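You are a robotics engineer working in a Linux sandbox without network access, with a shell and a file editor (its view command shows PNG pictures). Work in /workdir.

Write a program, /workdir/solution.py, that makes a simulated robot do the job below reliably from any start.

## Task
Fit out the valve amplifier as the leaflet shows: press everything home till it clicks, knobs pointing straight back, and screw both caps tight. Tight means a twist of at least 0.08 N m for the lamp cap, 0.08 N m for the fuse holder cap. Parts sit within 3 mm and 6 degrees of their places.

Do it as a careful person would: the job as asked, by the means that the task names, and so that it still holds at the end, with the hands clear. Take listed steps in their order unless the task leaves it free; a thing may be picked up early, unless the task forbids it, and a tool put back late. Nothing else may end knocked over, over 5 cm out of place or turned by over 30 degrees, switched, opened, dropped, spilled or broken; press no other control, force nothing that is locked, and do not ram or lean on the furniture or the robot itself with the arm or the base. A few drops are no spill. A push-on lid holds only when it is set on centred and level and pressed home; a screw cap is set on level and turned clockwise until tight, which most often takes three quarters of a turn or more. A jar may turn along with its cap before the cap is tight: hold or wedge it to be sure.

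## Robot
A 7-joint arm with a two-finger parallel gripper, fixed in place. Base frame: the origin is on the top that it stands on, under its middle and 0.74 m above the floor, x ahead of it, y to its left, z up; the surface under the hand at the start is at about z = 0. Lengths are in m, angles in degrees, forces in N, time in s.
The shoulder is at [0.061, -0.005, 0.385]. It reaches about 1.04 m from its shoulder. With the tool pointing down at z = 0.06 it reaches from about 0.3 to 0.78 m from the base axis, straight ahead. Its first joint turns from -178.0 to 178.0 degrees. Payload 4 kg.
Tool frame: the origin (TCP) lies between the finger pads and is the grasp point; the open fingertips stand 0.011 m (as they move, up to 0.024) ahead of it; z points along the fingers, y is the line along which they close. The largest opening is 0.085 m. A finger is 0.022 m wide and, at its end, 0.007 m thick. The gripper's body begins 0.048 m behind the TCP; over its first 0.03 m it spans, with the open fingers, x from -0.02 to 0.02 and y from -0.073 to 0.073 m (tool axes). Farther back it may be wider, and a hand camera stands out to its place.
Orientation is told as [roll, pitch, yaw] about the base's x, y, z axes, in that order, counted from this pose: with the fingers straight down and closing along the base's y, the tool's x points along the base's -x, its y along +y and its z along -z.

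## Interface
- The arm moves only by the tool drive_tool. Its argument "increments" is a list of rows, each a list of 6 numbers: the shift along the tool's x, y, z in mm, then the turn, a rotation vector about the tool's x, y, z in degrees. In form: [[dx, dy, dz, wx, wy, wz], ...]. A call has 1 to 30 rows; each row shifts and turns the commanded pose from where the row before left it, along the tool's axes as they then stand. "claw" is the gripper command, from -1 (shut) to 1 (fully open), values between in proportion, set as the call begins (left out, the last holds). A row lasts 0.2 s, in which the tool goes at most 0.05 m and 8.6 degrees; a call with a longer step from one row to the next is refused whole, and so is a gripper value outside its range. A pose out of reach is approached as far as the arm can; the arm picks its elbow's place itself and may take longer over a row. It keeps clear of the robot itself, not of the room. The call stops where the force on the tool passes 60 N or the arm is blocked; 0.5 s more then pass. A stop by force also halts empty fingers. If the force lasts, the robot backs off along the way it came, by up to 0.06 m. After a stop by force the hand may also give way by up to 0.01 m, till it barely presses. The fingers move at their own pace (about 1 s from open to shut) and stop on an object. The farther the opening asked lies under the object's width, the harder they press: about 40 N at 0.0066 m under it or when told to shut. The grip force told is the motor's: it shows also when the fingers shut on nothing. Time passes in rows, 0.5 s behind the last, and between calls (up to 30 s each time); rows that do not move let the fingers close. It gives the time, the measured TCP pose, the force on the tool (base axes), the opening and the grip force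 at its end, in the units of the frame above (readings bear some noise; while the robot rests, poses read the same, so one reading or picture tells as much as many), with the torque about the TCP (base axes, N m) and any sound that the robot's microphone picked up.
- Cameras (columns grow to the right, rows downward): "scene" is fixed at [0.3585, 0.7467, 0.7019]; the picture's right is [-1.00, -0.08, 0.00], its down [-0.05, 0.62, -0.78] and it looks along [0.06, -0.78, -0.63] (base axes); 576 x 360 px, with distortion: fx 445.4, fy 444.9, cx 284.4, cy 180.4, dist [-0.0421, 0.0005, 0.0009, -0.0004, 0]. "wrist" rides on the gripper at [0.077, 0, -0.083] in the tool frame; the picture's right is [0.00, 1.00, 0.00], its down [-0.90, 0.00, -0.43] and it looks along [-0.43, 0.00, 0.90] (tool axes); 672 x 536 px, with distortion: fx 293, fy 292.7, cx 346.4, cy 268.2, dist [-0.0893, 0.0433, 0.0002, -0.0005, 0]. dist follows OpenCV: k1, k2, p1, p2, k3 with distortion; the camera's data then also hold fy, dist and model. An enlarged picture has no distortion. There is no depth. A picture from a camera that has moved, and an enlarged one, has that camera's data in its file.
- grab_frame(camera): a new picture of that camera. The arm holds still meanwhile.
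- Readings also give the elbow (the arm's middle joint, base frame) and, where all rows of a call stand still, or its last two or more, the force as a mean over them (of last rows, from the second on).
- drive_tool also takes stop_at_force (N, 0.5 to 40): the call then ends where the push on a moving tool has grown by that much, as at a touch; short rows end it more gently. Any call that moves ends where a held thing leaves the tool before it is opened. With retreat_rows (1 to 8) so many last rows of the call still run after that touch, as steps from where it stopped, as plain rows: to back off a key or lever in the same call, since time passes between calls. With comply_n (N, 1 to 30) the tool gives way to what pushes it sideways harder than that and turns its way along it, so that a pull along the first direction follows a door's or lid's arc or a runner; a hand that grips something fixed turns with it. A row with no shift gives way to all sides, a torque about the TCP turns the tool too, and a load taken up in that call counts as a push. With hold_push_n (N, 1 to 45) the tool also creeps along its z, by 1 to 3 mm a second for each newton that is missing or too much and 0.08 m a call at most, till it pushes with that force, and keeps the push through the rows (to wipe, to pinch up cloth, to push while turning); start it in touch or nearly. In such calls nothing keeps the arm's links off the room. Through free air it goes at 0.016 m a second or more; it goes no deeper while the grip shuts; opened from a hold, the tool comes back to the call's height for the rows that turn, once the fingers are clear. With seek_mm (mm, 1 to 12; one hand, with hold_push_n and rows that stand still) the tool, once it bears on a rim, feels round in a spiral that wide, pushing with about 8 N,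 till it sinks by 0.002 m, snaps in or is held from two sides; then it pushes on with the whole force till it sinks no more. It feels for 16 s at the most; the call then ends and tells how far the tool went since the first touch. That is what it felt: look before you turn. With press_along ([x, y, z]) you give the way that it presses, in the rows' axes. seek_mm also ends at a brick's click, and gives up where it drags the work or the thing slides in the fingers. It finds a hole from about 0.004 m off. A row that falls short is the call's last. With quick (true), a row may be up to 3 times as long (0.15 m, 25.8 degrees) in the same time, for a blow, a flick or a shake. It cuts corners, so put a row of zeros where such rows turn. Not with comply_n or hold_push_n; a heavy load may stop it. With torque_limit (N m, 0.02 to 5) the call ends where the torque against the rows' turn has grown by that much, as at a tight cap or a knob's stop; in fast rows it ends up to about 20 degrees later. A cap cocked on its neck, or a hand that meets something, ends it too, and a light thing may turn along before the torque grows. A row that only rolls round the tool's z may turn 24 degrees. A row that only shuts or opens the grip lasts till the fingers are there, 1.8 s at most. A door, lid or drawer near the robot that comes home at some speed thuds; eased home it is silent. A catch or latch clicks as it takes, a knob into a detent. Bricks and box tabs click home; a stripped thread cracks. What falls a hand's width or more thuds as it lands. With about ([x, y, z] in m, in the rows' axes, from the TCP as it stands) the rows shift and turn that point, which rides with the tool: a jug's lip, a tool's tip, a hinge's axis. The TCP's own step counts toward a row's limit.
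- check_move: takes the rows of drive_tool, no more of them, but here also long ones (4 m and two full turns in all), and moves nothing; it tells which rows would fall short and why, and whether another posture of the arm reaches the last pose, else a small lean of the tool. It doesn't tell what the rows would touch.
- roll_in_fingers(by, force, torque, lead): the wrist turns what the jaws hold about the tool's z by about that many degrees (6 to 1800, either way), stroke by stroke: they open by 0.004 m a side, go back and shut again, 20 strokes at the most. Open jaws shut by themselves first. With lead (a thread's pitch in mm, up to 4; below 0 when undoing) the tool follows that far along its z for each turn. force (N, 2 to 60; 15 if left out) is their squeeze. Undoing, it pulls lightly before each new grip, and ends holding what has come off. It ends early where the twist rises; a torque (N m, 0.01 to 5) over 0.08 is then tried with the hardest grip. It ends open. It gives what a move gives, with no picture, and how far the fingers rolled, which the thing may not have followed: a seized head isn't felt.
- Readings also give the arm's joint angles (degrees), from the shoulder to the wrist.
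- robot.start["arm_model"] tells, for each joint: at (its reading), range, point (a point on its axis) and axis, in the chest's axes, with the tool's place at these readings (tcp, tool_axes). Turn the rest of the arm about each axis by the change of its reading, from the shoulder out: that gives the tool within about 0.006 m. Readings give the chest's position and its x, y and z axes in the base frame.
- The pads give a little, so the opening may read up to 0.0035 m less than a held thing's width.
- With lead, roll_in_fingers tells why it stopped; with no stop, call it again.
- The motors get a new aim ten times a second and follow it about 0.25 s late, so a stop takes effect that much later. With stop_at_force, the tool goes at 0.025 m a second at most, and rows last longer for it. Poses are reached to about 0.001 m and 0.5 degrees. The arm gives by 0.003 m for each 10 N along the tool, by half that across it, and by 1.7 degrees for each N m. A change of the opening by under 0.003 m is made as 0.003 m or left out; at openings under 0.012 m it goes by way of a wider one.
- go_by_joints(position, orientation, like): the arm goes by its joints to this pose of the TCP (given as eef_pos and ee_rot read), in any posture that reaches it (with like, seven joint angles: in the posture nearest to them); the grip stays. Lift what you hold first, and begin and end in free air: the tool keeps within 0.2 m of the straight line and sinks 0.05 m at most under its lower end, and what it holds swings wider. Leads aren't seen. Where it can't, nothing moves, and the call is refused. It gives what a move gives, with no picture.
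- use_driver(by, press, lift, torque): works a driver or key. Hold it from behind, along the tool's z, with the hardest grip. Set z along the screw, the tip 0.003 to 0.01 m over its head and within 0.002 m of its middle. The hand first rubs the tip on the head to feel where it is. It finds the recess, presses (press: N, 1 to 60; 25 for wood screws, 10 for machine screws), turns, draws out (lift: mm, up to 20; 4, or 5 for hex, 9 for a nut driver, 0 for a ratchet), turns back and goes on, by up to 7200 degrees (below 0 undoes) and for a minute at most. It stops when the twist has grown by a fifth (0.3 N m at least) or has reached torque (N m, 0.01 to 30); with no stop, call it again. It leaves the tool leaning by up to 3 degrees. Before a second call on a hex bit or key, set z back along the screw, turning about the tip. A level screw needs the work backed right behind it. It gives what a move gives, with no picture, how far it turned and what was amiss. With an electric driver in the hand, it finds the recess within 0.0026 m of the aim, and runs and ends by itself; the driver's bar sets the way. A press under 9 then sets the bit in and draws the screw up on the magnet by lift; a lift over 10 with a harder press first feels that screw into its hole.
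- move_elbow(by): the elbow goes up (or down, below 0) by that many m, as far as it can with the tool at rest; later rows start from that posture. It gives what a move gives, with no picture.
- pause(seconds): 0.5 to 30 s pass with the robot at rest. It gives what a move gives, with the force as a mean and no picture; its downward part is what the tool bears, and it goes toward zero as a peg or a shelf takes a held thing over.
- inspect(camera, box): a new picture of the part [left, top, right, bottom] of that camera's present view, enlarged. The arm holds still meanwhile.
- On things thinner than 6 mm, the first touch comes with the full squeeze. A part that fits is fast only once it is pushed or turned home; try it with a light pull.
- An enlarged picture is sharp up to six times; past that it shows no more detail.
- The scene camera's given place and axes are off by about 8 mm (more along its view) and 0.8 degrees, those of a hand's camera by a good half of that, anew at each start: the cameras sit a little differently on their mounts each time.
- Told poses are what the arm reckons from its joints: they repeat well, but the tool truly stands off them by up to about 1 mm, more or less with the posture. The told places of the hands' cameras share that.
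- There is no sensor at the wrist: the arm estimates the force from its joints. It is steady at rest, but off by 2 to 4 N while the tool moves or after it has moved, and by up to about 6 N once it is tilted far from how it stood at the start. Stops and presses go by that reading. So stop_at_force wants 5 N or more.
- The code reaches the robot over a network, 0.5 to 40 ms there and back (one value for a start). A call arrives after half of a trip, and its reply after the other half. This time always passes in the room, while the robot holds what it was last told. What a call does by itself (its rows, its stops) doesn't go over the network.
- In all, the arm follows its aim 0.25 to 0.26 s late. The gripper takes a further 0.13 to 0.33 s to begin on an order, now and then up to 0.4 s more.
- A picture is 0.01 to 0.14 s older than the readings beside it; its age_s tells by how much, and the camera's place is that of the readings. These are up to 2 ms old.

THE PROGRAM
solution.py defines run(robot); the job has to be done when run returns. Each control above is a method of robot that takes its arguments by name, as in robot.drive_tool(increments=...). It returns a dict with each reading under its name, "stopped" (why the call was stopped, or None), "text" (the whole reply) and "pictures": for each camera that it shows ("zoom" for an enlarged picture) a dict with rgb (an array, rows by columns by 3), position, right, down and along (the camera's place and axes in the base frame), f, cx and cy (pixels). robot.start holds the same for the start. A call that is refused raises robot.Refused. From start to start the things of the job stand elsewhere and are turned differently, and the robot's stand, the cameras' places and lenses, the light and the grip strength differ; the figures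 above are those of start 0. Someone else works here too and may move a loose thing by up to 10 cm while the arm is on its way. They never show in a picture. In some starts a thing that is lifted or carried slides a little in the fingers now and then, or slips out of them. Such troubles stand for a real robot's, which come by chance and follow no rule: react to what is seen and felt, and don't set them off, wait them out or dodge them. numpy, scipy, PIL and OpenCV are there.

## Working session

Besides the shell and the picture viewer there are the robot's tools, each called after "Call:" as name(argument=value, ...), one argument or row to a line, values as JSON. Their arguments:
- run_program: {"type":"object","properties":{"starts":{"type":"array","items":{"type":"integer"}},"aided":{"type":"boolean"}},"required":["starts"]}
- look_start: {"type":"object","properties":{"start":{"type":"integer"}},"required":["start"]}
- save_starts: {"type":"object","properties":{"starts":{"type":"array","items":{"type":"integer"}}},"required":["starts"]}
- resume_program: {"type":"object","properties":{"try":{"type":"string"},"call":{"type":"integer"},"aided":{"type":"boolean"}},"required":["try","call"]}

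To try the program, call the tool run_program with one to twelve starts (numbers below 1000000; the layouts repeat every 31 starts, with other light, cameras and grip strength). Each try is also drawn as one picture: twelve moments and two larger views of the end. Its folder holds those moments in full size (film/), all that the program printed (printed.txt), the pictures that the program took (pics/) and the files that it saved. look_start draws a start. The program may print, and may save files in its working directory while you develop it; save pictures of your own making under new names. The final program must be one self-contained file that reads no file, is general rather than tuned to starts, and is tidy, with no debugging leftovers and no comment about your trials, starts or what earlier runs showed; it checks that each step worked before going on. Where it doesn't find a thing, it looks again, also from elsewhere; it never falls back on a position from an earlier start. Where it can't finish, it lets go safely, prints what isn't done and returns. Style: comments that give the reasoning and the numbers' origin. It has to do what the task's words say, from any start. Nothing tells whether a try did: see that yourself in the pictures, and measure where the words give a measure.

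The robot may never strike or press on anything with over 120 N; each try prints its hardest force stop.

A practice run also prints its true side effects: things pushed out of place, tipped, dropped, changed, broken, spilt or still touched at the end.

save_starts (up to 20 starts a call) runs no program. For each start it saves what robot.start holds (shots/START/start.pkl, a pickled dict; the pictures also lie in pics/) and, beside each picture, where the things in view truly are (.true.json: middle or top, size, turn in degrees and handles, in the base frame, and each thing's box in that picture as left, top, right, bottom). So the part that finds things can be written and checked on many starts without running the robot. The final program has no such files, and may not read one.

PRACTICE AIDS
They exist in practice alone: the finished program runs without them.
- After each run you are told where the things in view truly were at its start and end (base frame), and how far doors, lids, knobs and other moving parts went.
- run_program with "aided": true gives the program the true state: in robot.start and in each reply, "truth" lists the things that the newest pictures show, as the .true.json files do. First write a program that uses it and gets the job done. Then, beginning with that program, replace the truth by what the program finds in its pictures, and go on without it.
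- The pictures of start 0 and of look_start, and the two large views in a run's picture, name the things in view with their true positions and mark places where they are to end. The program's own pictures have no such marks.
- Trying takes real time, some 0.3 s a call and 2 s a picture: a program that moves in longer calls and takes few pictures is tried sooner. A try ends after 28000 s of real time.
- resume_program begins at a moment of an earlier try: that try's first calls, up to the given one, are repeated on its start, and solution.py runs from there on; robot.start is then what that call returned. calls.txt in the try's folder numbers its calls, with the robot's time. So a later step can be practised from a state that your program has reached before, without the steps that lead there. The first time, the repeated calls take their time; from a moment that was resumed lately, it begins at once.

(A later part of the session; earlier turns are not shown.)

```bash
cd /workdir; cat src/50*.py src/55*.py src/57*.py
```

```text
# --------------------------------------------------------------------------------------
# Driving the arm
# --------------------------------------------------------------------------------------

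FULLY_OPEN = 0.085
STILL = [0.0] * 6


class Arm:
    """The robot's controls in terms of poses. All poses are in the frame that the wrist camera's
    told places are in; the tool's readings stand off that by a small constant, which is added."""

    def __init__(self, robot):
        self.robot, self.reading = robot, robot.start
        self.calibration = Calibration()
        self.offset = np.zeros(3)
        self.offset = (Picture(robot.start["pictures"]["wrist"], self.calibration, FULLY_OPEN).tool.pos
                       - self.tool.pos)
        self.lens = robot.start["pictures"]["wrist"]
        self.clicks = 0

    @property
    def tool(self):
        rot = Rotation.from_euler("xyz", self.reading["ee_rot"], degrees=True).as_matrix()
        return Pose(self.reading["eef_pos"] + self.offset, rot @ POINTING_DOWN)

    @property
    def joints(self):
        return np.array(self.reading["joint angles"], float)

    @property
    def width(self):
        return float(self.reading["width"])

    def is_at(self, pose):
        """Whether a free move has got there, but for what the next one makes up."""
        return norm(self.tool.pos - pose.pos) < 8 * MM and norm(rotvec_of(self.tool.rot.T @ pose.rot)) < 4

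    def ask(self, control, **arguments):
        reply = getattr(self.robot, control)(**arguments)
        self.clicks += any(sound in str(reply.get("heard")) for sound in ("snap", "click"))
        return reply

    def call(self, control, **arguments):
        self.reading = self.ask(control, **arguments)
        if "left the tool" in (self.reading["stopped"] or ""):
            raise Dropped("the part slipped out of the fingers", self.tool.pos)
        return self.reading

    def follow(self, poses, rest=0, **options):
        """Drives through the poses, one row each. Returns why it was stopped, or None.
        Rows count from the measured pose, so whatever the last move left over is made up."""
        steps = [a.inverse() @ b for a, b in zip([self.tool, *poses], poses)]
        rows = [[*map(float, step.pos / MM), *map(float, rotvec_of(step.rot))] for step in steps]
        rows += [STILL] * rest
        for first in range(0, len(rows), 30):
            stopped = self.call("drive_tool", increments=rows[first:first + 30], **options)["stopped"]
            if stopped:
                return stopped
        return None

    def glide(self, goal, step=0.03, **options):
        """Drives straight to a pose in rows of at most `step`."""
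        return self.follow(list(straight_way(self.tool, goal, step)), **options)

    def settle(self, goal, within=0.35 * MM):
        """The joints stick and slip by up to 1 mm, so steer out what a move left over."""
        for _ in range(4):
            if norm((goal.pos - self.tool.pos) * [1, 1, 0.5]) < within:
                break
            self.follow([self.tool.toward(goal, 0.8)], rest=1)

    def set_posture(self, goal, q):
        """Goes to a pose by the joints, which unlike rows also sets the elbow and the wrist.
        Tells whether the arm found a way."""
        angles = Rotation.from_matrix(goal.rot @ POINTING_DOWN).as_euler("xyz", degrees=True)
        try:
            return not self.call("go_by_joints", position=(goal.pos - self.offset).tolist(),
                                 orientation=angles.tolist(), like=q.tolist())["stopped"]
        except self.robot.Refused:
            return False

    def open_to(self, width):
        self.follow([], rest=1, claw=float(np.clip(2 * width / FULLY_OPEN - 1, -1, 1)))

    def push_down(self, force, poses=(), rest=0, **options):
        """Bears straight down with this force, at rest or while following the poses."""
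        along = (-UP @ self.tool.rot).tolist()
        return self.follow(poses, rest, hold_push_n=force, press_along=along, **options)

    def picture(self):
        data = self.ask("grab_frame", camera="wrist")["pictures"]["wrist"]
        return Picture(data, self.calibration, self.width)

    def pixels(self, points, tool):
        """Where points lie in the wrist camera's picture at tool poses, distortion aside."""
        local = (tool @ CAMERA_MOUNT @ self.calibration.mount_error).inverse().place(points)
        xy = local[..., :2] / np.maximum(local[..., 2:], 1e-3)
        return xy * self.lens["f"] + [self.lens["cx"], self.lens["cy"]]

    def close_up(self, point, radius, margin=3 * MM):
        """An enlarged picture of the ball about a point."""
        camera = self.tool @ CAMERA_MOUNT
        rim = point + radius * np.vstack([camera.rot.T[:2], -camera.rot.T[:2]])
        middle = np.array([self.lens["cx"], self.lens["cy"]])
        xy = (self.pixels(rim, self.tool) - middle) / self.lens["f"]
        r2 = np.minimum(dot(xy, xy), 2)[:, None]
        px = middle + self.lens["f"] * xy * (1 + self.lens["dist"][0] * r2 + self.lens["dist"][1] * r2 ** 2)
        size = np.array(self.lens["rgb"].shape[1::-1])
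        # Past six times an enlarged picture shows no more detail.
        half = size / 2 * np.clip((np.ptp(px, axis=0) / size).max(), 1 / 6, 0.9)
        middle = np.clip((px.min(0) + px.max(0)) / 2, half, size - half)
        box = np.round(np.r_[middle - half, middle + half]).astype(int).tolist()
        data = self.ask("inspect", camera="wrist", box=box)["pictures"]["zoom"]
        return Picture(data, self.calibration, self.width, margin)


# --------------------------------------------------------------------------------------
# What is known of the bench
# --------------------------------------------------------------------------------------

# The robot's own foot plate, its column, and the post on the plate.
ROBOT_STAND = [Box(Pose(), (-90, -133, 0), (123, 215, 103)), Rod(Pose(), 60, 0, 62, 0, 460),
               Rod(Pose(), -30, 170, 45, 0, 900)]
SQUARE = 0.03


class Bench:
    def __init__(self):
        self.level = 0.0  # height of the bench top
        self.poses = {}   # of the fixtures found so far
        self.leaflet = None  # its pose, once found
        self.parts = []   # all known parts, but for one in the hand
        self.clutter = []  # solids for whatever else lies about
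        self.bare = set()  # the squares of a grid of side SQUARE where the bare bench top was seen

    def row(self):
        """The chassis's frame, turned about if need be so that y points away from the robot."""
        chassis = self.poses[CHASSIS]
        facing = chassis.local(SHOULDER)[1] < 0
        return chassis if facing else chassis @ HALF_TURN

    def leaflet_room(self):
        """The space in which the leaflet may stand, for all that is known so far."""
        if self.leaflet:
            return leaflet_solid(self.leaflet, 8)
        if CHASSIS in self.poses:
            return Box(self.row() @ Pose([0, 0.11, 0]) @ LEAFLET_FACE, (-370, 0, 0), (370, 150, 320))
        return self.all_below(280)

    def part_solids(self, *without):
        return [solid for part in self.parts if part not in without for solid in part.kind.solids(part.pose)]

    def things(self, *without):
        """The solids of the fixtures and of the parts."""
        return ([solid for fixture, pose in self.poses.items() for solid in fixture.solids(pose)]
                + self.part_solids(*without))

    def solids(self, *without):
        return [self.all_below(0), self.leaflet_room()] + ROBOT_STAND + self.things(*without)

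    def all_below(self, height):
        return Box(Pose([0, 0, self.level]), (-2000, -2000, -500), (2000, 2000, height))

    def ground(self, points):
        """The height of the face that something would rest on at these places."""
        height = np.full(np.shape(points)[:-1], self.level)
        for fixture, pose in self.poses.items():
            for box in fixture.slabs(pose):
                over = (np.abs(box.pose.local(points)) <= box.half)[..., :2].all(-1)
                height = np.where(over, np.maximum(height, box.top), height)
        return height

    def lay_down(self, kind, middle, yaw):
        """The pose in which a part comes to rest on its side, its top toward `yaw`: of all slopes,
        the one that brings its middle lowest. That also covers one that hangs over an edge."""
        heights = np.arange(0.01, kind.length, 0.5)
        along, slopes = (heights - kind.length / 2) * MM, np.arange(-25, 25.1, 0.5)
        needed = self.ground(middle + np.outer(along, heading(yaw))) + kind.radius_at(heights) * MM
        lift = (needed - np.outer(np.tan(np.radians(slopes)), along)).max(1) + 2e-6 * np.abs(slopes)
        rot = about(UP, yaw) @ about(Y, 90 - slopes[lift.argmin()])
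        return Pose([*middle[:2], lift.min()], rot) @ Pose([0, 0, -kind.length / 2 * MM])

    def place(self, seat, height):
        """The pose of a part in a seat, its foot at this height (mm) and its x to the back."""
        return self.poses[seat.fixture] @ level_pose(*np.array([*seat.at, height]) * MM, 90.0)

    def loose(self, kind):
        return [part for part in self.parts if part.kind is kind and not part.seat]

    def occupant(self, seat):
        return next((part for part in self.parts if part.seat is seat), None)

    def vacant(self, seat):
        point = self.place(seat, seat.mouth + 3).pos
        return all(part.kind.shape(part.pose).distance(point) > seat.kind.radius * MM for part in self.parts)

    def move(self, fixture, pose):
        """Notes a fixture's newly measured pose. What is on it has gone along with it."""
        if fixture in self.poses:
            old = self.poses[fixture]
            for part in self.parts:
                if (np.abs(old.local(part.middle)[:2]) < np.array(fixture.size) / 2 * MM).all():
                    part.pose = pose @ old.inverse() @ part.pose
        self.poses[fixture] = pose


# --------------------------------------------------------------------------------------
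# Finding parts
# --------------------------------------------------------------------------------------

UPSIDE_DOWN = about(Y, 180.0)
PART_SEEN, STRAY_SEEN = 0.08, 0.14  # scores that tell a true fit from a chance one


def end_for_end(kind, pose):
    return pose @ Pose([0, 0, kind.length * MM], UPSIDE_DOWN)


def part_edges(kind, others):
    """The `edges` function of fit_edges for a part; what is in sight is worked out once."""
    in_view = {}

    def edges(picture, pose):
        if picture not in in_view:
            points, tangents = kind.edges(pose.local(picture.pose.pos))
            shown = in_sight([kind.opaque(pose)] + others, pose.place(points), picture.pose.pos)
            in_view[picture] = points[shown], tangents[shown]
        return in_view[picture]
    return edges


def tint_share(pictures, kind, pose, others):
    """How far the faces that the pictures show have the kind's colours (0 to 1). Shiny faces
    mirror the bench where they are seen at a slant, so those count for little."""
    points, normals, bands = (column[::5] for column in kind.skin)
    points, normals, bands = pose.place(points), normals @ pose.rot.T, bands[:, 0]
    found, total = np.zeros((2, len(kind.bands)))
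    for picture in pictures:
        px, facing = picture.project(points), dot(normals, unit(picture.pose.pos - points))
        use = np.flatnonzero((facing > 0.2) & (bands >= 0) & picture.shows(px))
        if len(use):
            use = use[in_sight([kind.shape(pose)] + others, points[use], picture.pose.pos)]
            tints = sample(picture.tints, px[use]) / 255
            for band, (tint, _, _) in enumerate(kind.bands):
                weight = facing[use] ** 3 * (bands[use] == band)
                found[band] += weight @ tints[:, tint]
                total[band] += weight.sum()
    weight = np.sqrt(total)
    return float(np.sqrt(found / np.maximum(total, 1e-9)) @ weight / max(weight.sum(), 1e-9)) ** 2


@dataclass
class Sighting:
    part: Part
    edges: float  # the share of its edges that the pictures show
    tints: float  # the share of its faces that have the right colour

    @property
    def score(self):
        return self.edges * self.tints

    @property
    def sure(self):
        """Enough for a part that was expected there. A shield may mirror its colour away."""
        return self.score > PART_SEEN or self.edges > 0.7


def fit_part(pictures, kind, pose, others, shift=2.0, rise=0.3, lean=0.5, swing=5.0):
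    """Fits a part to pictures, from a pose whose place is known to about `shift` and `rise` (mm)
    and whose slope and yaw are known to about `lean` and `swing`."""
    part = Part(kind, pose)
    across = unit(np.cross(UP, pose.axis)) if part.lying else X
    axes = np.array([across * lean, UP * swing if part.lying else Y * lean])

    def moved(x):
        return pose.turned(turn(x[3:] @ axes), part.middle).shifted(x[:3] * MM)

    x, support = fit_edges(pictures, lambda x, picture: (moved(x), picture.pose), part_edges(kind, others),
                           [shift, shift, rise, 1, 1], (3 * shift, 1, 0.6, 0.6), search=True)
    return Sighting(Part(kind, moved(x)), support, tint_share(pictures, kind, moved(x), others))


def fit_either_way(pictures, kind, pose, bench, others):
    """Fits a part from a rough pose, with either end as its top."""
    fits = []
    for way in (pose, end_for_end(kind, pose)):
        rough = fit_part(pictures, kind, way, [], shift=2.5, rise=1, lean=3, swing=8).part
        if rough.lying:
            way = bench.lay_down(kind, rough.middle, bearing(rough.pose.axis))
            fits.append(fit_part(pictures, kind, way, others, shift=1, rise=0.7, lean=3, swing=3))
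        else:
            fits.append(fit_part(pictures, kind, way, others))
    return max(fits, key=lambda fit: fit.score)


def hole_shown(pictures, kind, pose, others):
    """Above 0 if the end that should have the hole looks so, below 0 if it is plain black."""
    radius, height = kind.hole
    rim, tangents = ring(0, 0, height, radius, kind.spacing / 2)
    face = pose.place(ring(0, 0, height, (radius + kind.radius) / 2, kind.spacing / 2)[0])
    outward, evidence = pose.axis * (1 if height else -1), 0.0
    for picture in pictures:
        facing, px = unit(picture.pose.pos - face.mean(0)) @ outward, picture.project(face)
        shown = in_sight(others, face, picture.pose.pos) & picture.shows(px)
        if facing > 0.2 and shown.mean() > 0.4:
            black = sample(picture.tints, px[shown])[:, BLACK].mean() / 255
            support = fit_edges([picture], lambda x, picture: (pose.shifted(x * MM), picture.pose),
                                lambda *_: (rim, tangents), [1, 1, 1], (3, 0.6, 0.6), search=True)[1]
            evidence += facing * shown.mean() * (0.35 - black * (1 - support))
    return evidence


def fit_held(picture, load, grip_height, slide):
    """Fits a part to a picture of it in the hand. Between the pads it can only slide, mostly
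    along its axis (by about `slide` mm), and swivel about the line along which they close."""
    pose = picture.tool @ load.pose
    closing, pivot = picture.tool.rot[:, 1], pose.place([0, 0, grip_height])
    axes = np.array([pose.axis, np.cross(closing, pose.axis), closing])

    def moved(x):
        return pose.turned(turn(x[3] * closing), pivot).shifted(x[:3] @ axes * MM)

    x, support = fit_edges([picture], lambda x, picture: (moved(x), picture.pose), part_edges(load.kind, []),
                           [slide, 1, 0.25, 3], (2 * slide + 2, 0.8, 0.5, 0.4), search=True)
    return Sighting(Part(load.kind, moved(x)), support, tint_share([picture], load.kind, moved(x), []))


def along_pointer(picture, pose):
    """A knob's pose turned so that x lies along the white bar on its top; None if none is seen.
    The bar's own direction is used, because 0.3 mm of error in the middle would make 3 degrees."""
    light = picture.tone().mean(-1)

    def contrast(angles, asides):
        """How much lighter it is just inside both long sides of a bar 1.6 mm wide than outside."""
        along, across = heading(angles)[:, None, None], heading(angles + 90)[:, None, None]
        points = (np.arange(2.5, 8.3, 0.25)[:, None] * along + UP * (KNOB.length + 0.3)
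                  + (asides[:, None] + [-1.05, -0.55, 0.55, 1.05])[..., None, None] * across)
        seen = sample(light, picture.project(pose.place(points * MM)))
        return np.sqrt(np.maximum(seen[:, [1, 2]] - seen[:, [0, 3]], 0)).mean(-1).prod(-1)

    angles, asides = grid(np.arange(0, 360, 3), np.arange(-1.2, 1.3, 0.15))
    rough = angles[contrast(angles, asides).argmax()]
    angles, asides = grid(rough + np.arange(-12, 12.1, 0.3), np.arange(-1.6, 1.61, 0.04))
    scores = contrast(angles, asides)
    if scores.max() < 0.35 or unit(picture.pose.pos - pose.pos) @ pose.axis < 0.3:
        return None
    return pose @ Pose(rot=about(UP, angles[scores > 0.9 * scores.max()].mean()))


def sharpest(pictures, point):
    """The pictures that show a point, the most detailed first."""
    return sorted((p for p in pictures if p.shows(p.project(point))), key=lambda p: p.pixel_size(point))


class TintMap:
    """The tints over a plan of the bench, as the mean of all pictures in which nothing known is
    in the way. A thing shows sharply only in the layer at its own height."""
    STEP = 6 * MM

    def __init__(self, pictures, plan, bench):
        self.pictures, self.plan, self.bench = pictures, plan, bench
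        self.ground = bench.ground(np.dstack([plan.xy, 0 * plan.xy[..., 0]]))
        # A fixture's body hides only what is lower. All else that is known is left out altogether.
        bodies = [solid for fixture, pose in bench.poses.items() for solid in fixture.slabs(pose)]
        known = [solid.corners() for solid in bench.things() if isinstance(solid, Rod)]
        known += [leaflet_solid(bench.leaflet, 2).corners()] if bench.leaflet else []
        self.covers = []  # for each pixel, the height below which it shows nothing of use
        for picture in pictures:
            cover = np.full(picture.open.shape, -1, np.float32)
            for box in sorted(bodies, key=lambda box: box.top):
                cover[picture.covered([box.corners()], 0) > 0] = box.top
            cover[picture.covered(known + [ROBOT_STAND[0].corners()], MM) > 0] = 1
            self.covers.append(cover)
        self.layer = functools.cache(self.layer)

    def layer(self, level):
        """Tints (0 to 1) this many steps above the ground, and how many pictures show each cell."""
        points = np.dstack([self.plan.xy, self.ground + level * self.STEP])
        total, views = 0, 0
        for picture, cover in zip(self.pictures, self.covers):
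            px = picture.project(points)
            seen = picture.shows(px) & (sample(cover, px) < points[..., 2] + MM)
            total, views = total + sample(picture.tints, px) * (seen / 255)[..., None], views + seen
        return (total / np.maximum(views, min(1.5, len(self.pictures)))[..., None]).astype(np.float32), views

    def foreign(self, level, breadth):
        """Cells of the bare bench where all pictures show something unknown, at least so broad.
        Deep shade on wood looks like rust."""
        tints, views = self.layer(level)
        cells = ((tints[..., WOOD] + tints[..., RUST] < 0.2) & (views > 1)
                 & (self.ground < self.bench.level + MM))
        disc = cv2.getStructuringElement(cv2.MORPH_ELLIPSE, (int(breadth / self.plan.cell) | 1,) * 2)
        return cv2.morphologyEx(cells.astype(np.uint8), cv2.MORPH_OPEN, disc)

    def bare(self):
        """The squares in which nothing but the bench top is seen."""
        wood = (self.layer(0)[0][..., WOOD] > 0.6) & (self.ground < self.bench.level + MM)
        squares, hits = np.unique(np.round(self.plan.xy[wood] / SQUARE), axis=0, return_counts=True)
        return set(map(tuple, squares[hits > 0.85 * (SQUARE / self.plan.cell) ** 2]))

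    def mean_at(self, points, weights, tint):
        """For each cell, the weighted mean of a tint at these offsets from it."""
        half = int(np.abs(points[:, :2]).max() / self.plan.cell) + 1
        column, row = np.round(points[:, :2] / self.plan.cell).astype(int).T + half
        levels, mean = np.round(points[:, 2] / self.STEP).astype(int), 0
        for level in np.unique(levels):
            kernel = np.zeros((2 * half + 1,) * 2, np.float32)
            np.add.at(kernel, (row, column), weights * (levels == level) / weights.sum())
            mean = mean + cv2.filter2D(self.layer(level)[0][..., tint], -1, kernel,
                                       borderType=cv2.BORDER_CONSTANT)
        return mean

    def match(self, kind, pose):
        """For each cell, how much it looks like the part in this pose: the right tints on the
        faces that look up, and no grey in a ring around them."""
        points, facing, bands = pose.place(kind.skin[0]), kind.skin[1] @ pose.rot[2], kind.skin[2][:, 0]
        uppermost = points[:, 2] > Part(kind, pose).middle[2]
        shares = [self.mean_at(points[use], facing[use] ** 2, tint)
                  for band, (tint, _, _) in enumerate(kind.bands)
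                  if (use := (bands == band) & (facing > 0.5) & uppermost).any()]
        if not shares:
            return np.zeros_like(self.ground)
        rim = np.abs(facing) < 0.3
        around = (points + 4 * MM * kind.skin[1] @ pose.rot.T)[rim & uppermost | rim & Part(kind, pose).lying]
        return np.prod(np.abs(shares), 0) ** (1 / len(shares)) - 0.7 * self.mean_at(around, np.ones(len(around)), GREY)

    def candidates(self, kind, most):
        """Rough poses at the likeliest places for a part: lying, upright or upside down."""
        lying = [Pose([0, 0, kind.radius * MM], about(UP, yaw) @ about(Y, 90.0))
                 @ Pose([0, 0, -kind.length / 2 * MM]) for yaw in np.arange(0, 360, 12.0)]
        found, cluttered = [], cv2.dilate(self.foreign(1, 0.04), np.ones((7, 7)))
        for poses, count in ((lying, most), ([Pose(), end_for_end(kind, Pose())], most // 2)):
            scores = np.array([self.match(kind, pose) for pose in poses])
            best = scores.max(0) * (1 - 0.4 * cluttered)  # plugs in the cable case look like valves
            cells = self.plan.peaks(scores.max(0) - 0.12, kind.radius * MM, 4 * count)
            for cell in sorted(cells, key=lambda cell: -best[cell])[:count]:
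                pose = poses[scores[:, cell[0], cell[1]].argmax()]
                found.append((pose.shifted([*self.plan.xy[cell], self.ground[cell]]), best[cell]))
        return found

    def sightings(self, kind, most=5):
        """The candidates for a part after fitting them either way round, best first."""
        others, found = self.bench.things(), []
        for pose, match in self.candidates(kind, most):
            pictures = sharpest(self.pictures, Part(kind, pose).middle)[:6]
            found.append(fit_either_way(pictures, kind, pose, self.bench, others))
            found[-1].tints *= match
        return sorted(found, key=lambda s: -s.score)


class Clutter:
    """A solid for whatever else lies about (the cloth, the cable case): the space that looks
    foreign from all sides, in three layers. None of it was seen to be taller than 45 mm."""
    LAYERS = ((1, 12 * MM), (3, 26 * MM), (5, 45 * MM))  # TintMap level, and top

    def __init__(self, tint_map):
        self.plan, self.level, cells, layers = tint_map.plan, tint_map.bench.level, 1, []
        for level, _ in self.LAYERS:
            cells = cells * tint_map.foreign(level, 9 * MM)
            layers.append(cv2.distanceTransform(1 - cells, cv2.DIST_L2, 5)
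                          - cv2.distanceTransform(cells, cv2.DIST_L2, 5))
        self.aside = np.minimum(np.dstack(layers) * np.float32(self.plan.cell), 0.3)

    def distance(self, points):
        index = self.plan.index(points)
        inside = np.clip(index, 0, self.plan.count - 1)
        beyond = norm(index - inside)[..., None] * self.plan.cell
        aside = np.maximum(sample(self.aside, inside), np.where(beyond > 0, beyond, -1))
        above = points[..., 2:] - self.level - [top for _, top in self.LAYERS]
        return functools.reduce(np.minimum, np.moveaxis(outside(aside, above), -1, 0))
```

```bash
cd /workdir; cat src/60*.py src/65*.py
```

```text
# --------------------------------------------------------------------------------------
# Getting about, and looking
# --------------------------------------------------------------------------------------

TRAVEL_GAP = 14 * MM  # fast rows cut corners by some millimetres
# Heights (mm) that are kept above whatever is known: carried parts go low, since they may slip,
# but over a shield on the tray; looks stay over the valves in the rack, known yet or not.
CARRY_FLOOR, LOOK_FLOOR = 62, 100
HIGH_UP = 0.36  # of the TCP: the whole hand is then above the leaflet


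def stacked(poses):
    return Pose(np.concatenate([p.pos.reshape(-1, 3) for p in poses]),
                np.concatenate([p.rot.reshape(-1, 3, 3) for p in poses]))


def straight_way(start, goal, step=0.01):
    rows = max(norm(goal.pos - start.pos) / step, norm(rotvec_of(start.rot.T @ goal.rot)) / 7, 1)
    return start.toward(goal, np.linspace(0, 1, int(np.ceil(rows)) + 1)[1:])


def joint_way(q_start, q_goal):
    """Tool poses, a row apart, that all joints turning evenly would give."""
    fine = tool_pose(np.linspace(q_start, q_goal, 61))
    turned = norm(rotvec_of(np.swapaxes(fine.rot[:-1], 1, 2) @ fine.rot[1:]))
    rows = 60 * max(norm(np.diff(fine.pos, axis=0)).max() / 0.042, turned.max() / 7.5)
    return tool_pose(np.linspace(q_start, q_goal, int(rows) + 2)[1:])


class Mover:
    """Moves the hand, and what it holds, through free air."""

    def __init__(self, arm, bench):
        self.arm, self.bench = arm, bench
        self.load = None  # the part in the hand; its pose is in the tool's frame

    def balls(self):
        hand = hand_balls(round(self.arm.width, 3))
        if self.load is None:
            return hand
        load = self.load.kind.balls.copy()
        load[..., :3] = self.load.pose.place(load[..., :3])
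        return np.concatenate([hand, load])

    def gaps(self, poses, floor=0):
        solids = self.bench.solids() + [self.bench.all_below(floor)]
        return clearance(solids, poses, self.balls(), 2 * TRAVEL_GAP)

    def travel(self, goal, q_goal=None, floor=CARRY_FLOOR):
        """Goes to a pose, in the nearest posture or else in the handiest. An arm that has wound
        itself into a joint's stop is set afresh, high above everything, and tries again from there."""
        arm = self.arm
        for q in (posture(goal, arm.joints)[0] if q_goal is None else q_goal, posture(goal)[0]):
            if self.cross_over(goal, q, floor):
                return
        self.rise(HIGH_UP)
        side = bearing(goal.pos - SHOULDER)
        high = Pose([*(SHOULDER + 0.4 * heading(side))[:2], HIGH_UP], about(UP, side + 180) @ POINTING_DOWN)
        arm.set_posture(high, posture(high)[0])
        if not self.cross_over(goal, posture(goal)[0], floor):
            raise Trouble("the arm did not arrive")

    def cross_over(self, goal, q_goal, floor):
        """Takes the lowest way that is clear: up, across and down. Tells whether it arrived."""
        arm = self.arm
        widest, way = TRAVEL_GAP / 4, None
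        for height in np.arange(min(arm.tool.pos[2], goal.pos[2]), 0.55, 0.03):
            first, last = self.perch(arm.tool, arm.joints, height), self.perch(goal, q_goal, height)
            if first and last:
                across = joint_way(first[1], last[1])
                if (gap := self.gaps(across, floor).min()) > widest + MM:
                    widest, way = gap, (first[0], across, *last)
                if widest > TRAVEL_GAP - MM:
                    break
        if not way:
            return False
        lifted, across, above, q_above = way
        self.drive([*straight_way(arm.tool, lifted, 0.03), *across[:-1], above])
        # Under rows the elbow and the wrist drift; go_by_joints puts them back.
        if np.abs(arm.joints - q_above).max() > 20 or not arm.is_at(above):
            sink = TRAVEL_GAP - self.gaps(joint_way(arm.joints, q_above)).min()
            if sink > 0:
                self.rise(arm.tool.pos[2] + sink + 0.02)
                above = above.shifted(UP * (sink + 0.02))
            arm.set_posture(above, posture(above, q_goal)[0])
        if arm.is_at(above) and not (norm(above.pos - goal.pos) < 1e-6 and arm.is_at(goal)):
            self.drive(list(straight_way(arm.tool, goal, 0.03)))
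        return arm.is_at(goal)

    def perch(self, pose, q, height):
        """A pose over this one and at least this high, with a clear, straight way between the two,
        and its posture; or None. A leaning tool is righted as far as the arm's reach needs."""
        righting = rotvec_of(least_turn(pose.axis, -UP))
        for share in (0, 0.3, 0.6, 1):
            over = Pose([*pose.pos[:2], max(height, pose.pos[2])], turn(share * righting) @ pose.rot)
            q_over, cost = posture(over, q)
            gaps = self.gaps(stacked([pose, straight_way(pose, over, 0.03)]))
            if (np.isfinite(cost) and np.abs(q_over - q).max() < 80
                    and gaps.min() > min(gaps[0], TRAVEL_GAP) - 2 * MM):
                return over, q_over
        return None

    def drive(self, poses):
        if "force" in (self.arm.follow(poses) or ""):
            raise Trouble("the hand met something on its way", self.arm.tool.pos)

    def rise(self, height=0.16):
        """Goes straight up till the TCP is at least this high."""
        tool = self.arm.tool
        if tool.pos[2] < height:
            self.arm.glide(tool.shifted(UP * (height - tool.pos[2])), 0.02)

    def look(self, point, distance, directions, spins=range(0, 360, 15), dips=(-24, -14, -4)):
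        """Brings the camera to the handiest of the given directions from a point, aimed at it.
        `spins` turn the camera about its line of sight. `dips` put the point that many degrees
        below the picture's middle; the fingers begin at +12."""
        directions = unit(np.reshape(directions, (-1, 3)))
        which, spin, dip = grid(range(len(directions)), spins, dips)
        away = directions[which.astype(int)]
        camera = Pose(point + distance * away, frame_along(away) @ about(UP, spin)
                      @ POINTING_DOWN @ about(UP, 90.0) @ about(X, dip))
        tools = camera @ CAMERA_MOUNT.inverse()
        q, cost = posture(tools, self.arm.joints)
        cost = cost + np.where(self.gaps(tools, LOOK_FLOOR) < TRAVEL_GAP + 2 * MM, np.inf, 0)
        best = cost.argmin()
        if not np.isfinite(cost[best]):
            raise Trouble("no place to look from")
        self.travel(tools[best], q[best], LOOK_FLOOR)
        self.arm.call("pause", seconds=0.5)  # a picture is older than its readings


def slanted(slant, bearings):
    """Unit vectors that lean from the upright toward these bearings."""
    slant = np.radians(slant)
    return np.sin(slant) * heading(np.asarray(bearings, float)) + np.cos(slant) * UP


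# --------------------------------------------------------------------------------------
# Choosing how to hold a part
# --------------------------------------------------------------------------------------

SPINS = np.arange(0, 360, 15.0)  # of the hand about a part's axis
PAD_HALF, PAD_DEPTH = 11, 28     # mm of a finger's pad that are used
LEAST_MARGIN = 2 * MM            # between a part and each open finger
LEAST_GAP = 0.8 * MM             # between the hand and anything else


@dataclass
class Grips:
    """Ways to hold a kind of part: the tool's pose in the part's frame before any spin about its
    axis, the width held, and a cost that is 0 for a perfectly firm and sure grip."""
    pose: Pose
    width: np.ndarray
    cost: np.ndarray

    def __getitem__(self, index):
        return Grips(self.pose[index], self.width[index], self.cost[index])

    def tools(self, pose):
        """Tool poses (grip, spin) on a part at this pose."""
        return (pose @ Pose(rot=about(UP, SPINS)))[None] @ self.pose[:, None]

    @property
    def tilt(self):
        return angle_between(self.pose.axis, -UP)


@functools.cache
def side_grips(kind):
    """Grips across the part's width. The hand tilts about the line along which the fingers close:
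    at 0 it comes over the part's top, at 90 from the side."""
    step = np.clip(kind.radius / 3.5, 1.2, 4)
    tilts = np.r_[0, np.outer((1, -1), [8, 15, 22, 30, 37, 45, 52, 60, 68, *range(75, 180, 15)]).ravel()]
    tilt, out, up = grid(tilts, step * np.arange(-6, 7),
                         np.arange(0, kind.length + 8, max(step, kind.length / 16)))
    rot, tip = POINTING_DOWN @ about(Y, tilt), np.stack([out, 0 * out, up], -1)
    # How far each point of the part's axis lies inside the pad's outline.
    heights = np.arange(0.25, kind.length, 0.5)
    across, _, ahead = np.moveaxis((np.outer(heights, UP) - tip[:, None]) @ rot, -1, 0)
    inset = np.minimum(PAD_HALF - np.abs(across), -ahead)
    radii = kind.radius_at(heights)
    half = np.sqrt(np.maximum(radii ** 2 - np.minimum(inset + 0.7, 0) ** 2, 0)).max(1)
    touching = (inset > 0.8) & (-ahead < PAD_DEPTH) & (radii > half[:, None] - 0.45)
    contact, deepest = 0.5 * touching.sum(1), np.where(touching, inset, 0).max(1)
    off_middle = np.abs((touching @ heights) / np.maximum(touching.sum(1), 1) / kind.length - 0.55)
    cost = (2.5 * np.maximum(0, 1 - contact / min(1.3 * kind.radius + 3, 16)) ** 2
            + 2 * np.maximum(0, 1 - deepest / min(kind.radius, 7)) ** 2 + 1.5 * off_middle)
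    width = np.round(2 * half) * MM
    grips = Grips(Pose(tip * MM, rot) @ Pose(-np.outer(tip_reach(width), UP)), width, cost)
    grips = grips[(contact >= 2.5) & (half > kind.radius - 2.3)]  # never by the pins
    # The part's far end must not meet the knuckles.
    return grips[hand_gaps(kind.solids(Pose()), grips.pose, grips.width + 5 * MM, MM) > 0]


@functools.cache
def end_grips(kind):
    """Grips from end to end, for a part that lies too close to other things to be taken by its sides.
    The fingers may stand off its middle and skewed to it, as long as both ends stay on the pads."""
    aside, skew, spin, depth = grid((0, -2, 2, -4, 4, -6, 6), (0, -7, 7, -13, 13), (0, SPINS[1] / 2), (0.35, 0.6))
    off = np.abs(aside) + kind.length / 2 * np.abs(np.sin(np.radians(skew)))
    width = np.full(len(aside), kind.length * MM)
    pose = (Pose([0, 0, kind.length / 2 * MM], about(UP, spin) @ about(X, 90.0) @ about(UP, skew))
            @ Pose(np.stack([aside * MM, 0 * aside, depth * kind.radius * MM - tip_reach(width)], -1)))
    cost = 30 / kind.radius - 1 + off / 6 - depth  # a slim part's round end slips off its pad
    return Grips(pose, width, cost)[(off < PAD_HALF - 2) & (width < FULLY_OPEN - 3 * MM)]


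def saddles(part):
    """Tool poses at which the tips of the half-open fingers rest astride a lying part, and their
    opening. Leaning sideways by more than a little would roll the part out from under them."""
    kind = part.kind
    width = round(1.2 * kind.radius) * MM
    share, pitch, roll, flip = grid((0.35, 0.5, 0.65), (0, -15, 15), (0, -7, 7), (0, 180))
    over = (np.sqrt(kind.radius ** 2 - (width / 2 / MM) ** 2) + PAD_HALF * np.abs(np.sin(np.radians(pitch)))) * MM
    crest = Pose(part.pose.place(np.outer(share, UP) * kind.length * MM),
                 about(UP, bearing(part.pose.axis) + flip) @ about(X, roll))
    return crest @ Pose(np.outer(over, UP), POINTING_DOWN @ about(Y, pitch)) @ Pose(-UP * tip_reach(width)), width


def hand_gaps(solids, tools, widths, enough, hopeless=0.0):
    gaps = np.zeros(len(tools))
    for width in np.unique(widths.round(3)):
        use = widths.round(3) == width
        gaps[use] = clearance(solids, tools[use], hand_balls(min(width, FULLY_OPEN)), enough, hopeless)
    return gaps


def tilt_cost(tilt):
    """A hand that comes from above presses best and leaves the part straightest."""
    return (tilt / 40) ** 2


def askew(tools):
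    """How far from level the line is along which the fingers close."""
    return np.abs(angle_between(tools.rot[..., 1], UP) - 90)


@dataclass
class Goal:
    """Where to let go of a part."""
    pose: Pose
    cost: float = 0.0
    seat: Seat = None  # the hole or shaft that it goes into or onto, if any

    @property
    def keyed(self):
        """Whether the part's turn about its own axis matters."""
        return self.seat is not None and self.seat.kind is KNOB


@dataclass
class Transfer:
    part: Part
    grip: Pose  # the tool in the part's frame
    width: float
    goals: list
    cost: float
    drag: np.ndarray = None  # the shift, if the part is dragged instead of lifted


class Planner:
    def __init__(self, bench):
        self.bench = bench
        self.failed = []  # tool poses at which a grasp went wrong

    def rate(self, tools, widths, *without, margin=LEAST_MARGIN):
        """The cost of having the hand at these poses (any array shape), open and shut."""
        bench, shape = self.bench, tools.pos.shape[:-1]
        tools, widths = stacked([tools]), np.broadcast_to(widths, shape).ravel()
        cost = np.where(tools.axis[:, 2] < -0.3, 0.0, np.inf)  # at most 72 degrees from upright
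        solids = bench.solids(*without)
        slabs = [s for s in solids if isinstance(s, Box) and s.top < tools.pos[:, 2].min() - 5 * MM]
        others = [s for s in solids if s not in slabs]

        def add(costs):
            use = np.flatnonzero(np.isfinite(cost))
            if len(use):
                cost[use] += costs(tools[use], widths[use])

        def nearness(solids, opened, ample, weight, least=LEAST_GAP):
            def costs(tools, widths):
                gaps = hand_gaps(solids, tools, widths + opened, ample, least)
                return np.where(gaps < least, np.inf, weight * np.minimum(1 - gaps / ample, 3) ** 2)
            return costs

        add(nearness(slabs, 0, 3 * MM, 1))
        add(nearness(others, 2 * margin, 7 * MM, 3))
        add(lambda tools, _: posture(tools)[1])
        add(nearness(others, 0, 2 * MM, 0))
        # Clutter is known only roughly, and cloth gives way, so nearing it merely costs.
        add(nearness(bench.clutter, 2 * margin, 6 * MM, 1, least=-np.inf))
        for pose in self.failed:
            alike = (norm(tools.pos - pose.pos) < 12 * MM) & (dot(tools.rot, pose.rot).sum(-1) > 2.85)
            cost += 3 * alike
        return cost.reshape(shape)

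    def placings(self, grips, goal, *without):
        """Tool poses (grip, spin) that bring a part to a goal, and their costs."""
        tools = grips.tools(goal.pose)
        return tools, (self.rate(tools, grips.width[:, None], *without) + goal.cost
                       + tilt_cost(angle_between(tools.axis, -UP)) + (askew(tools) / 10) ** 2)

    def transfer(self, part, goals, grips, limit, ignoring=None):
        """The cheapest way to take a part to one of the goals, or None if all cost over the limit."""
        if not goals or not self.liftable(part, ignoring):
            return None
        floor = grips.cost + min(goal.cost for goal in goals)
        if all(Part(part.kind, goal.pose).upright for goal in goals):
            floor = floor + tilt_cost(grips.tilt)
        best, order, size = None, np.argsort(floor), 400 if part.lying else 60
        for first in range(0, len(order), size):
            if floor[order[first]] > limit - 0.8:
                break
            batch, least = grips[order[first:first + size]], floor[order[first:first + size]]
            picks = batch.tools(part.pose)
            pick, sound = np.full(picks.pos.shape[:2], np.inf), askew(picks) < 36
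            if sound.any():
                pick[sound] = self.rate(picks[sound], (batch.width[:, None] + 0 * SPINS)[sound], part, ignoring)
            pick += (askew(picks) / 20) ** 2 + tilt_cost(1.5 * np.maximum(angle_between(picks.axis, -UP) - 40, 0))
            for goal in goals:
                use = np.flatnonzero(pick.min(1) + least < limit)
                use = use[np.argsort((pick.min(1) + least)[use])[:60]]
                if len(use):
                    place = self.placings(batch[use], goal, part, ignoring)[1]
                    total = (pick[use] + batch.cost[use, None]
                             + (place if goal.keyed else place.min(1, keepdims=True)))
                    grip, spin = np.unravel_index(total.argmin(), total.shape)
                    if total[grip, spin] < limit:
                        limit = total[grip, spin]
                        best = Transfer(part, part.pose.inverse() @ picks[use[grip], spin],
                                        batch.width[use[grip]], goals, limit)
        return best

    def liftable(self, part, ignoring):
        """Whether no other part lies over this one."""
        others = [solid for other in self.bench.parts if other not in (part, ignoring) and other.lying
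                  for solid in other.kind.solids(other.pose)]
        gaps = clearance(others, part.pose.shifted(np.outer(np.arange(0, 30, 4) * MM, UP)), part.kind.balls)
        return gaps.min() > min(gaps[0], 0) - 1.5 * MM

    def placing(self, load, width, goals):
        """The best of the goals for the part in the hand, and the tool's pose there."""
        grip = Grips(load.pose.inverse()[None], np.array([width]), np.zeros(1))
        options = []
        for goal in goals:
            tools, cost = self.placings(grip, goal)
            spin = 0 if goal.keyed else cost[0].argmin()
            options.append((cost[0, spin], goal, tools[0, spin]))
        cost, goal, tool = min(options, key=lambda option: option[0], default=(np.inf, None, None))
        if not np.isfinite(cost):
            raise Trouble(f"the {load.kind.name} cannot be put there as it is held")
        return goal, tool

    def seat_goals(self, seat):
        """A part that drops into its hole by itself may be let go early, a third of the way in."""
        heights = [seat.snug if seat.kind in CAPS else seat.home]
        if seat.kind in (FUSE, BULB):
            heights += list(np.arange(seat.home + 3, seat.mouth - seat.kind.length / 4.5, 3))
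        return [Goal(self.bench.place(seat, z), 0.1 * (z - heights[0]), seat) for z in heights]

    def standing_goals(self, part):
        """Places to stand a part on. The more slender it is, the better a hole in its store is."""
        kind, bench = part.kind, self.bench
        holes = [seat for seat in STORES if seat.kind is kind and seat.mouth > seat.home
                 and seat.fixture in bench.poses and bench.vacant(seat)]
        return ([goal for seat in holes[:2] for goal in self.seat_goals(seat)[::2]]
                + [Goal(Pose(point), kind.length / kind.radii[0] / 5) for point in self.free_places(part)])

    def lying_goals(self, part):
        """Places to lay a part on, turned so that it is easy to take and stand up afterwards."""
        poses = [self.bench.lay_down(part.kind, point, yaw)
                 for point in self.free_places(part) for yaw in range(0, 360, 30)]
        slanting = Pose([0, 0, 0.6 * part.kind.length * MM], POINTING_DOWN @ about(Y, np.array([45.0, -45.0])))
        grips = Grips(slanting @ Pose([0, 0, -0.033]), np.full(2, 2 * part.kind.radius * MM), np.zeros(2))
        goals = []
        for pose in poses:
            tools = grips.tools(pose)
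            cost = self.rate(tools[askew(tools) < 5], grips.width[0], part).min()
            goals.append(Goal(pose, min(cost, 10)))
        return sorted(goals, key=lambda goal: goal.cost)[:5]

    def free_places(self, part, count=3):
        """Open, level places within easy reach, the nearest to the part first."""
        bench = self.bench
        points = np.array([(*np.multiply(square, SQUARE), bench.level) for square in bench.bare]).reshape(-1, 3)
        room = distance_to(bench.solids(part)[1:] + bench.clutter, points + UP * 6 * MM)
        reach = norm((points - SHOULDER)[:, :2])
        # Keep a hand's breadth from where no bench was seen: that may be its edge.
        inland = (norm(points[:, None] - points) < 2.2 * SQUARE).sum(1) >= 11
        cost = norm(points - part.middle) + 4 * np.maximum(0, 0.07 - room) + 2 * np.abs(reach - 0.42)
        cost[(room < 0.035) | ~inland] = np.inf
        places = []
        while len(places) < count and np.isfinite(cost).any():
            places.append(points[cost.argmin()])
            cost[norm(points - places[-1]) < 0.05] = np.inf
        return places

    def next_transfer(self, seat):
        """The next move toward filling a seat: straight there if the hand can, else by way of
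        a place where the part is easier to take, else clearing away what is in the way.
        A move by way of another place is charged for the further moves that it needs."""
        parts = sorted(self.bench.loose(seat.kind), key=lambda part: not part.upright)
        best, limit = None, 16.0
        for part in parts:
            if part.upright or seat.kind is not KNOB:  # else its pointer cannot be seen
                best = self.transfer(part, self.seat_goals(seat), side_grips(part.kind), limit) or best
                limit = best.cost if best else limit
        for part in parts:
            if limit > 4 and (detour := self.detour(part, limit)):
                best, limit = detour, detour.cost
        return best

    def detour(self, part, limit, ignoring=None):
        best = None
        for goals, grips, charge in ((self.standing_goals, side_grips, 2.5), (self.lying_goals, side_grips, 4),
                                     (self.lying_goals, end_grips, 4)):
            if limit > charge + 1 and (part.lying or grips is side_grips):
                found = self.transfer(part, goals(part), grips(part.kind), limit - charge, ignoring)
                if found:
                    found.cost += charge
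                    best, limit = found, found.cost
        return self.drag(part, limit, ignoring) or best

    def drag(self, part, limit, ignoring, charge=6.0, ample=20 * MM):
        """The cheapest way to drag a lying part out of a tight place, or None."""
        bench, bottom = self.bench, part.middle[2] - part.kind.radius * MM
        if not part.lying or limit < charge + 1 or not self.liftable(part, ignoring):
            return None
        walls = [solid for solid in bench.solids(part, ignoring) + bench.clutter
                 if not isinstance(solid, Box) or solid.top > bottom + 2 * MM]
        shifts = heading(np.arange(0, 360, 10))[:, None] * np.arange(0, 0.13, 0.005)[:, None]
        room = clearance(walls, part.pose.shifted(shifts.reshape(-1, 3)), part.kind.balls, ample)
        room = room.reshape(shifts.shape[:2])
        # It must not be pressed against anything or go over an edge, and has to gain room.
        level = np.abs(bench.ground(part.middle + shifts) - bottom) < 3 * MM
        passable = np.minimum.accumulate(level & (room > min(room[0, 0], 0) - MM), 1)
        sideways = norm(np.cross(unit(shifts), part.pose.axis))
        costs = np.where(passable & (room > room[0, 0] + 8 * MM),
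                         charge + 10 * norm(shifts) + 4 * (1 - room / ample) ** 2 + 2 * sideways ** 2, np.inf)
        tools, width = saddles(part)
        best = None
        for k in np.argsort(costs, None)[:15]:
            shift = shifts.reshape(-1, 3)[k]
            if costs.flat[k] < limit:
                way = tools[None].shifted(np.linspace(0, 1, 6)[:, None, None] * shift)
                total = (costs.flat[k] + self.rate(way, width, part, ignoring, margin=0).max(0)
                         + tilt_cost(2 * angle_between(tools.axis, -UP)) + askew(tools) / 7)
                if total.min() < limit:
                    limit = total.min()
                    best = Transfer(part, part.pose.inverse() @ tools[total.argmin()], width, [], limit, shift)
        return best

    def clearing_transfer(self, kind):
        """A move that takes away a neighbour which keeps the hand from a part of this kind."""
        loose = [part for part in self.bench.parts if not part.seat]
        for part in self.bench.loose(kind):
            for other in sorted(loose, key=lambda other: norm(other.middle - part.middle))[1:4]:
                if norm(other.middle - part.middle) < 0.1 and self.detour(part, 14, other):
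                    if transfer := self.detour(other, 16):
                        return transfer
        return None

    def stroke(self, part, wanted):
        """The best grip for turning a seated part clockwise by up to `wanted` degrees at a time:
        the tool's pose at the stroke's start, the width held and the stroke's angle."""
        grips = side_grips(part.kind)
        grips = grips[(grips.tilt < 40) & (grips.cost < grips.cost.min() + 0.7)]
        grips = grips[np.argsort(grips.cost + tilt_cost(grips.tilt) / 4)[:250]]
        tools = grips.tools(part.pose)
        cost = self.rate(tools, grips.width[:, None], part) + (grips.cost + tilt_cost(grips.tilt))[:, None]
        q = posture(tools)[0]
        smooth = np.abs(q - np.roll(q, 1, 1)).max(-1) < 45  # no change of posture to the next spin
        worst, options = cost, []
        for steps in range(1, int(wanted / SPINS[1]) + 1):
            worst = np.maximum(worst, np.roll(cost, steps, 1))
            worst[~np.roll(smooth, steps - 1, 1)] = np.inf
            grip, spin = np.unravel_index(worst.argmin(), worst.shape)
            sweep = steps * SPINS[1]
            options.append((worst[grip, spin] + 4 * wanted / sweep, tools[grip, spin], grips.width[grip], sweep))
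        cost, *best = min(options, key=lambda option: option[0])
        if not np.isfinite(cost):
            raise Trouble(f"the hand cannot turn the {part.kind.name}")
        return best
```

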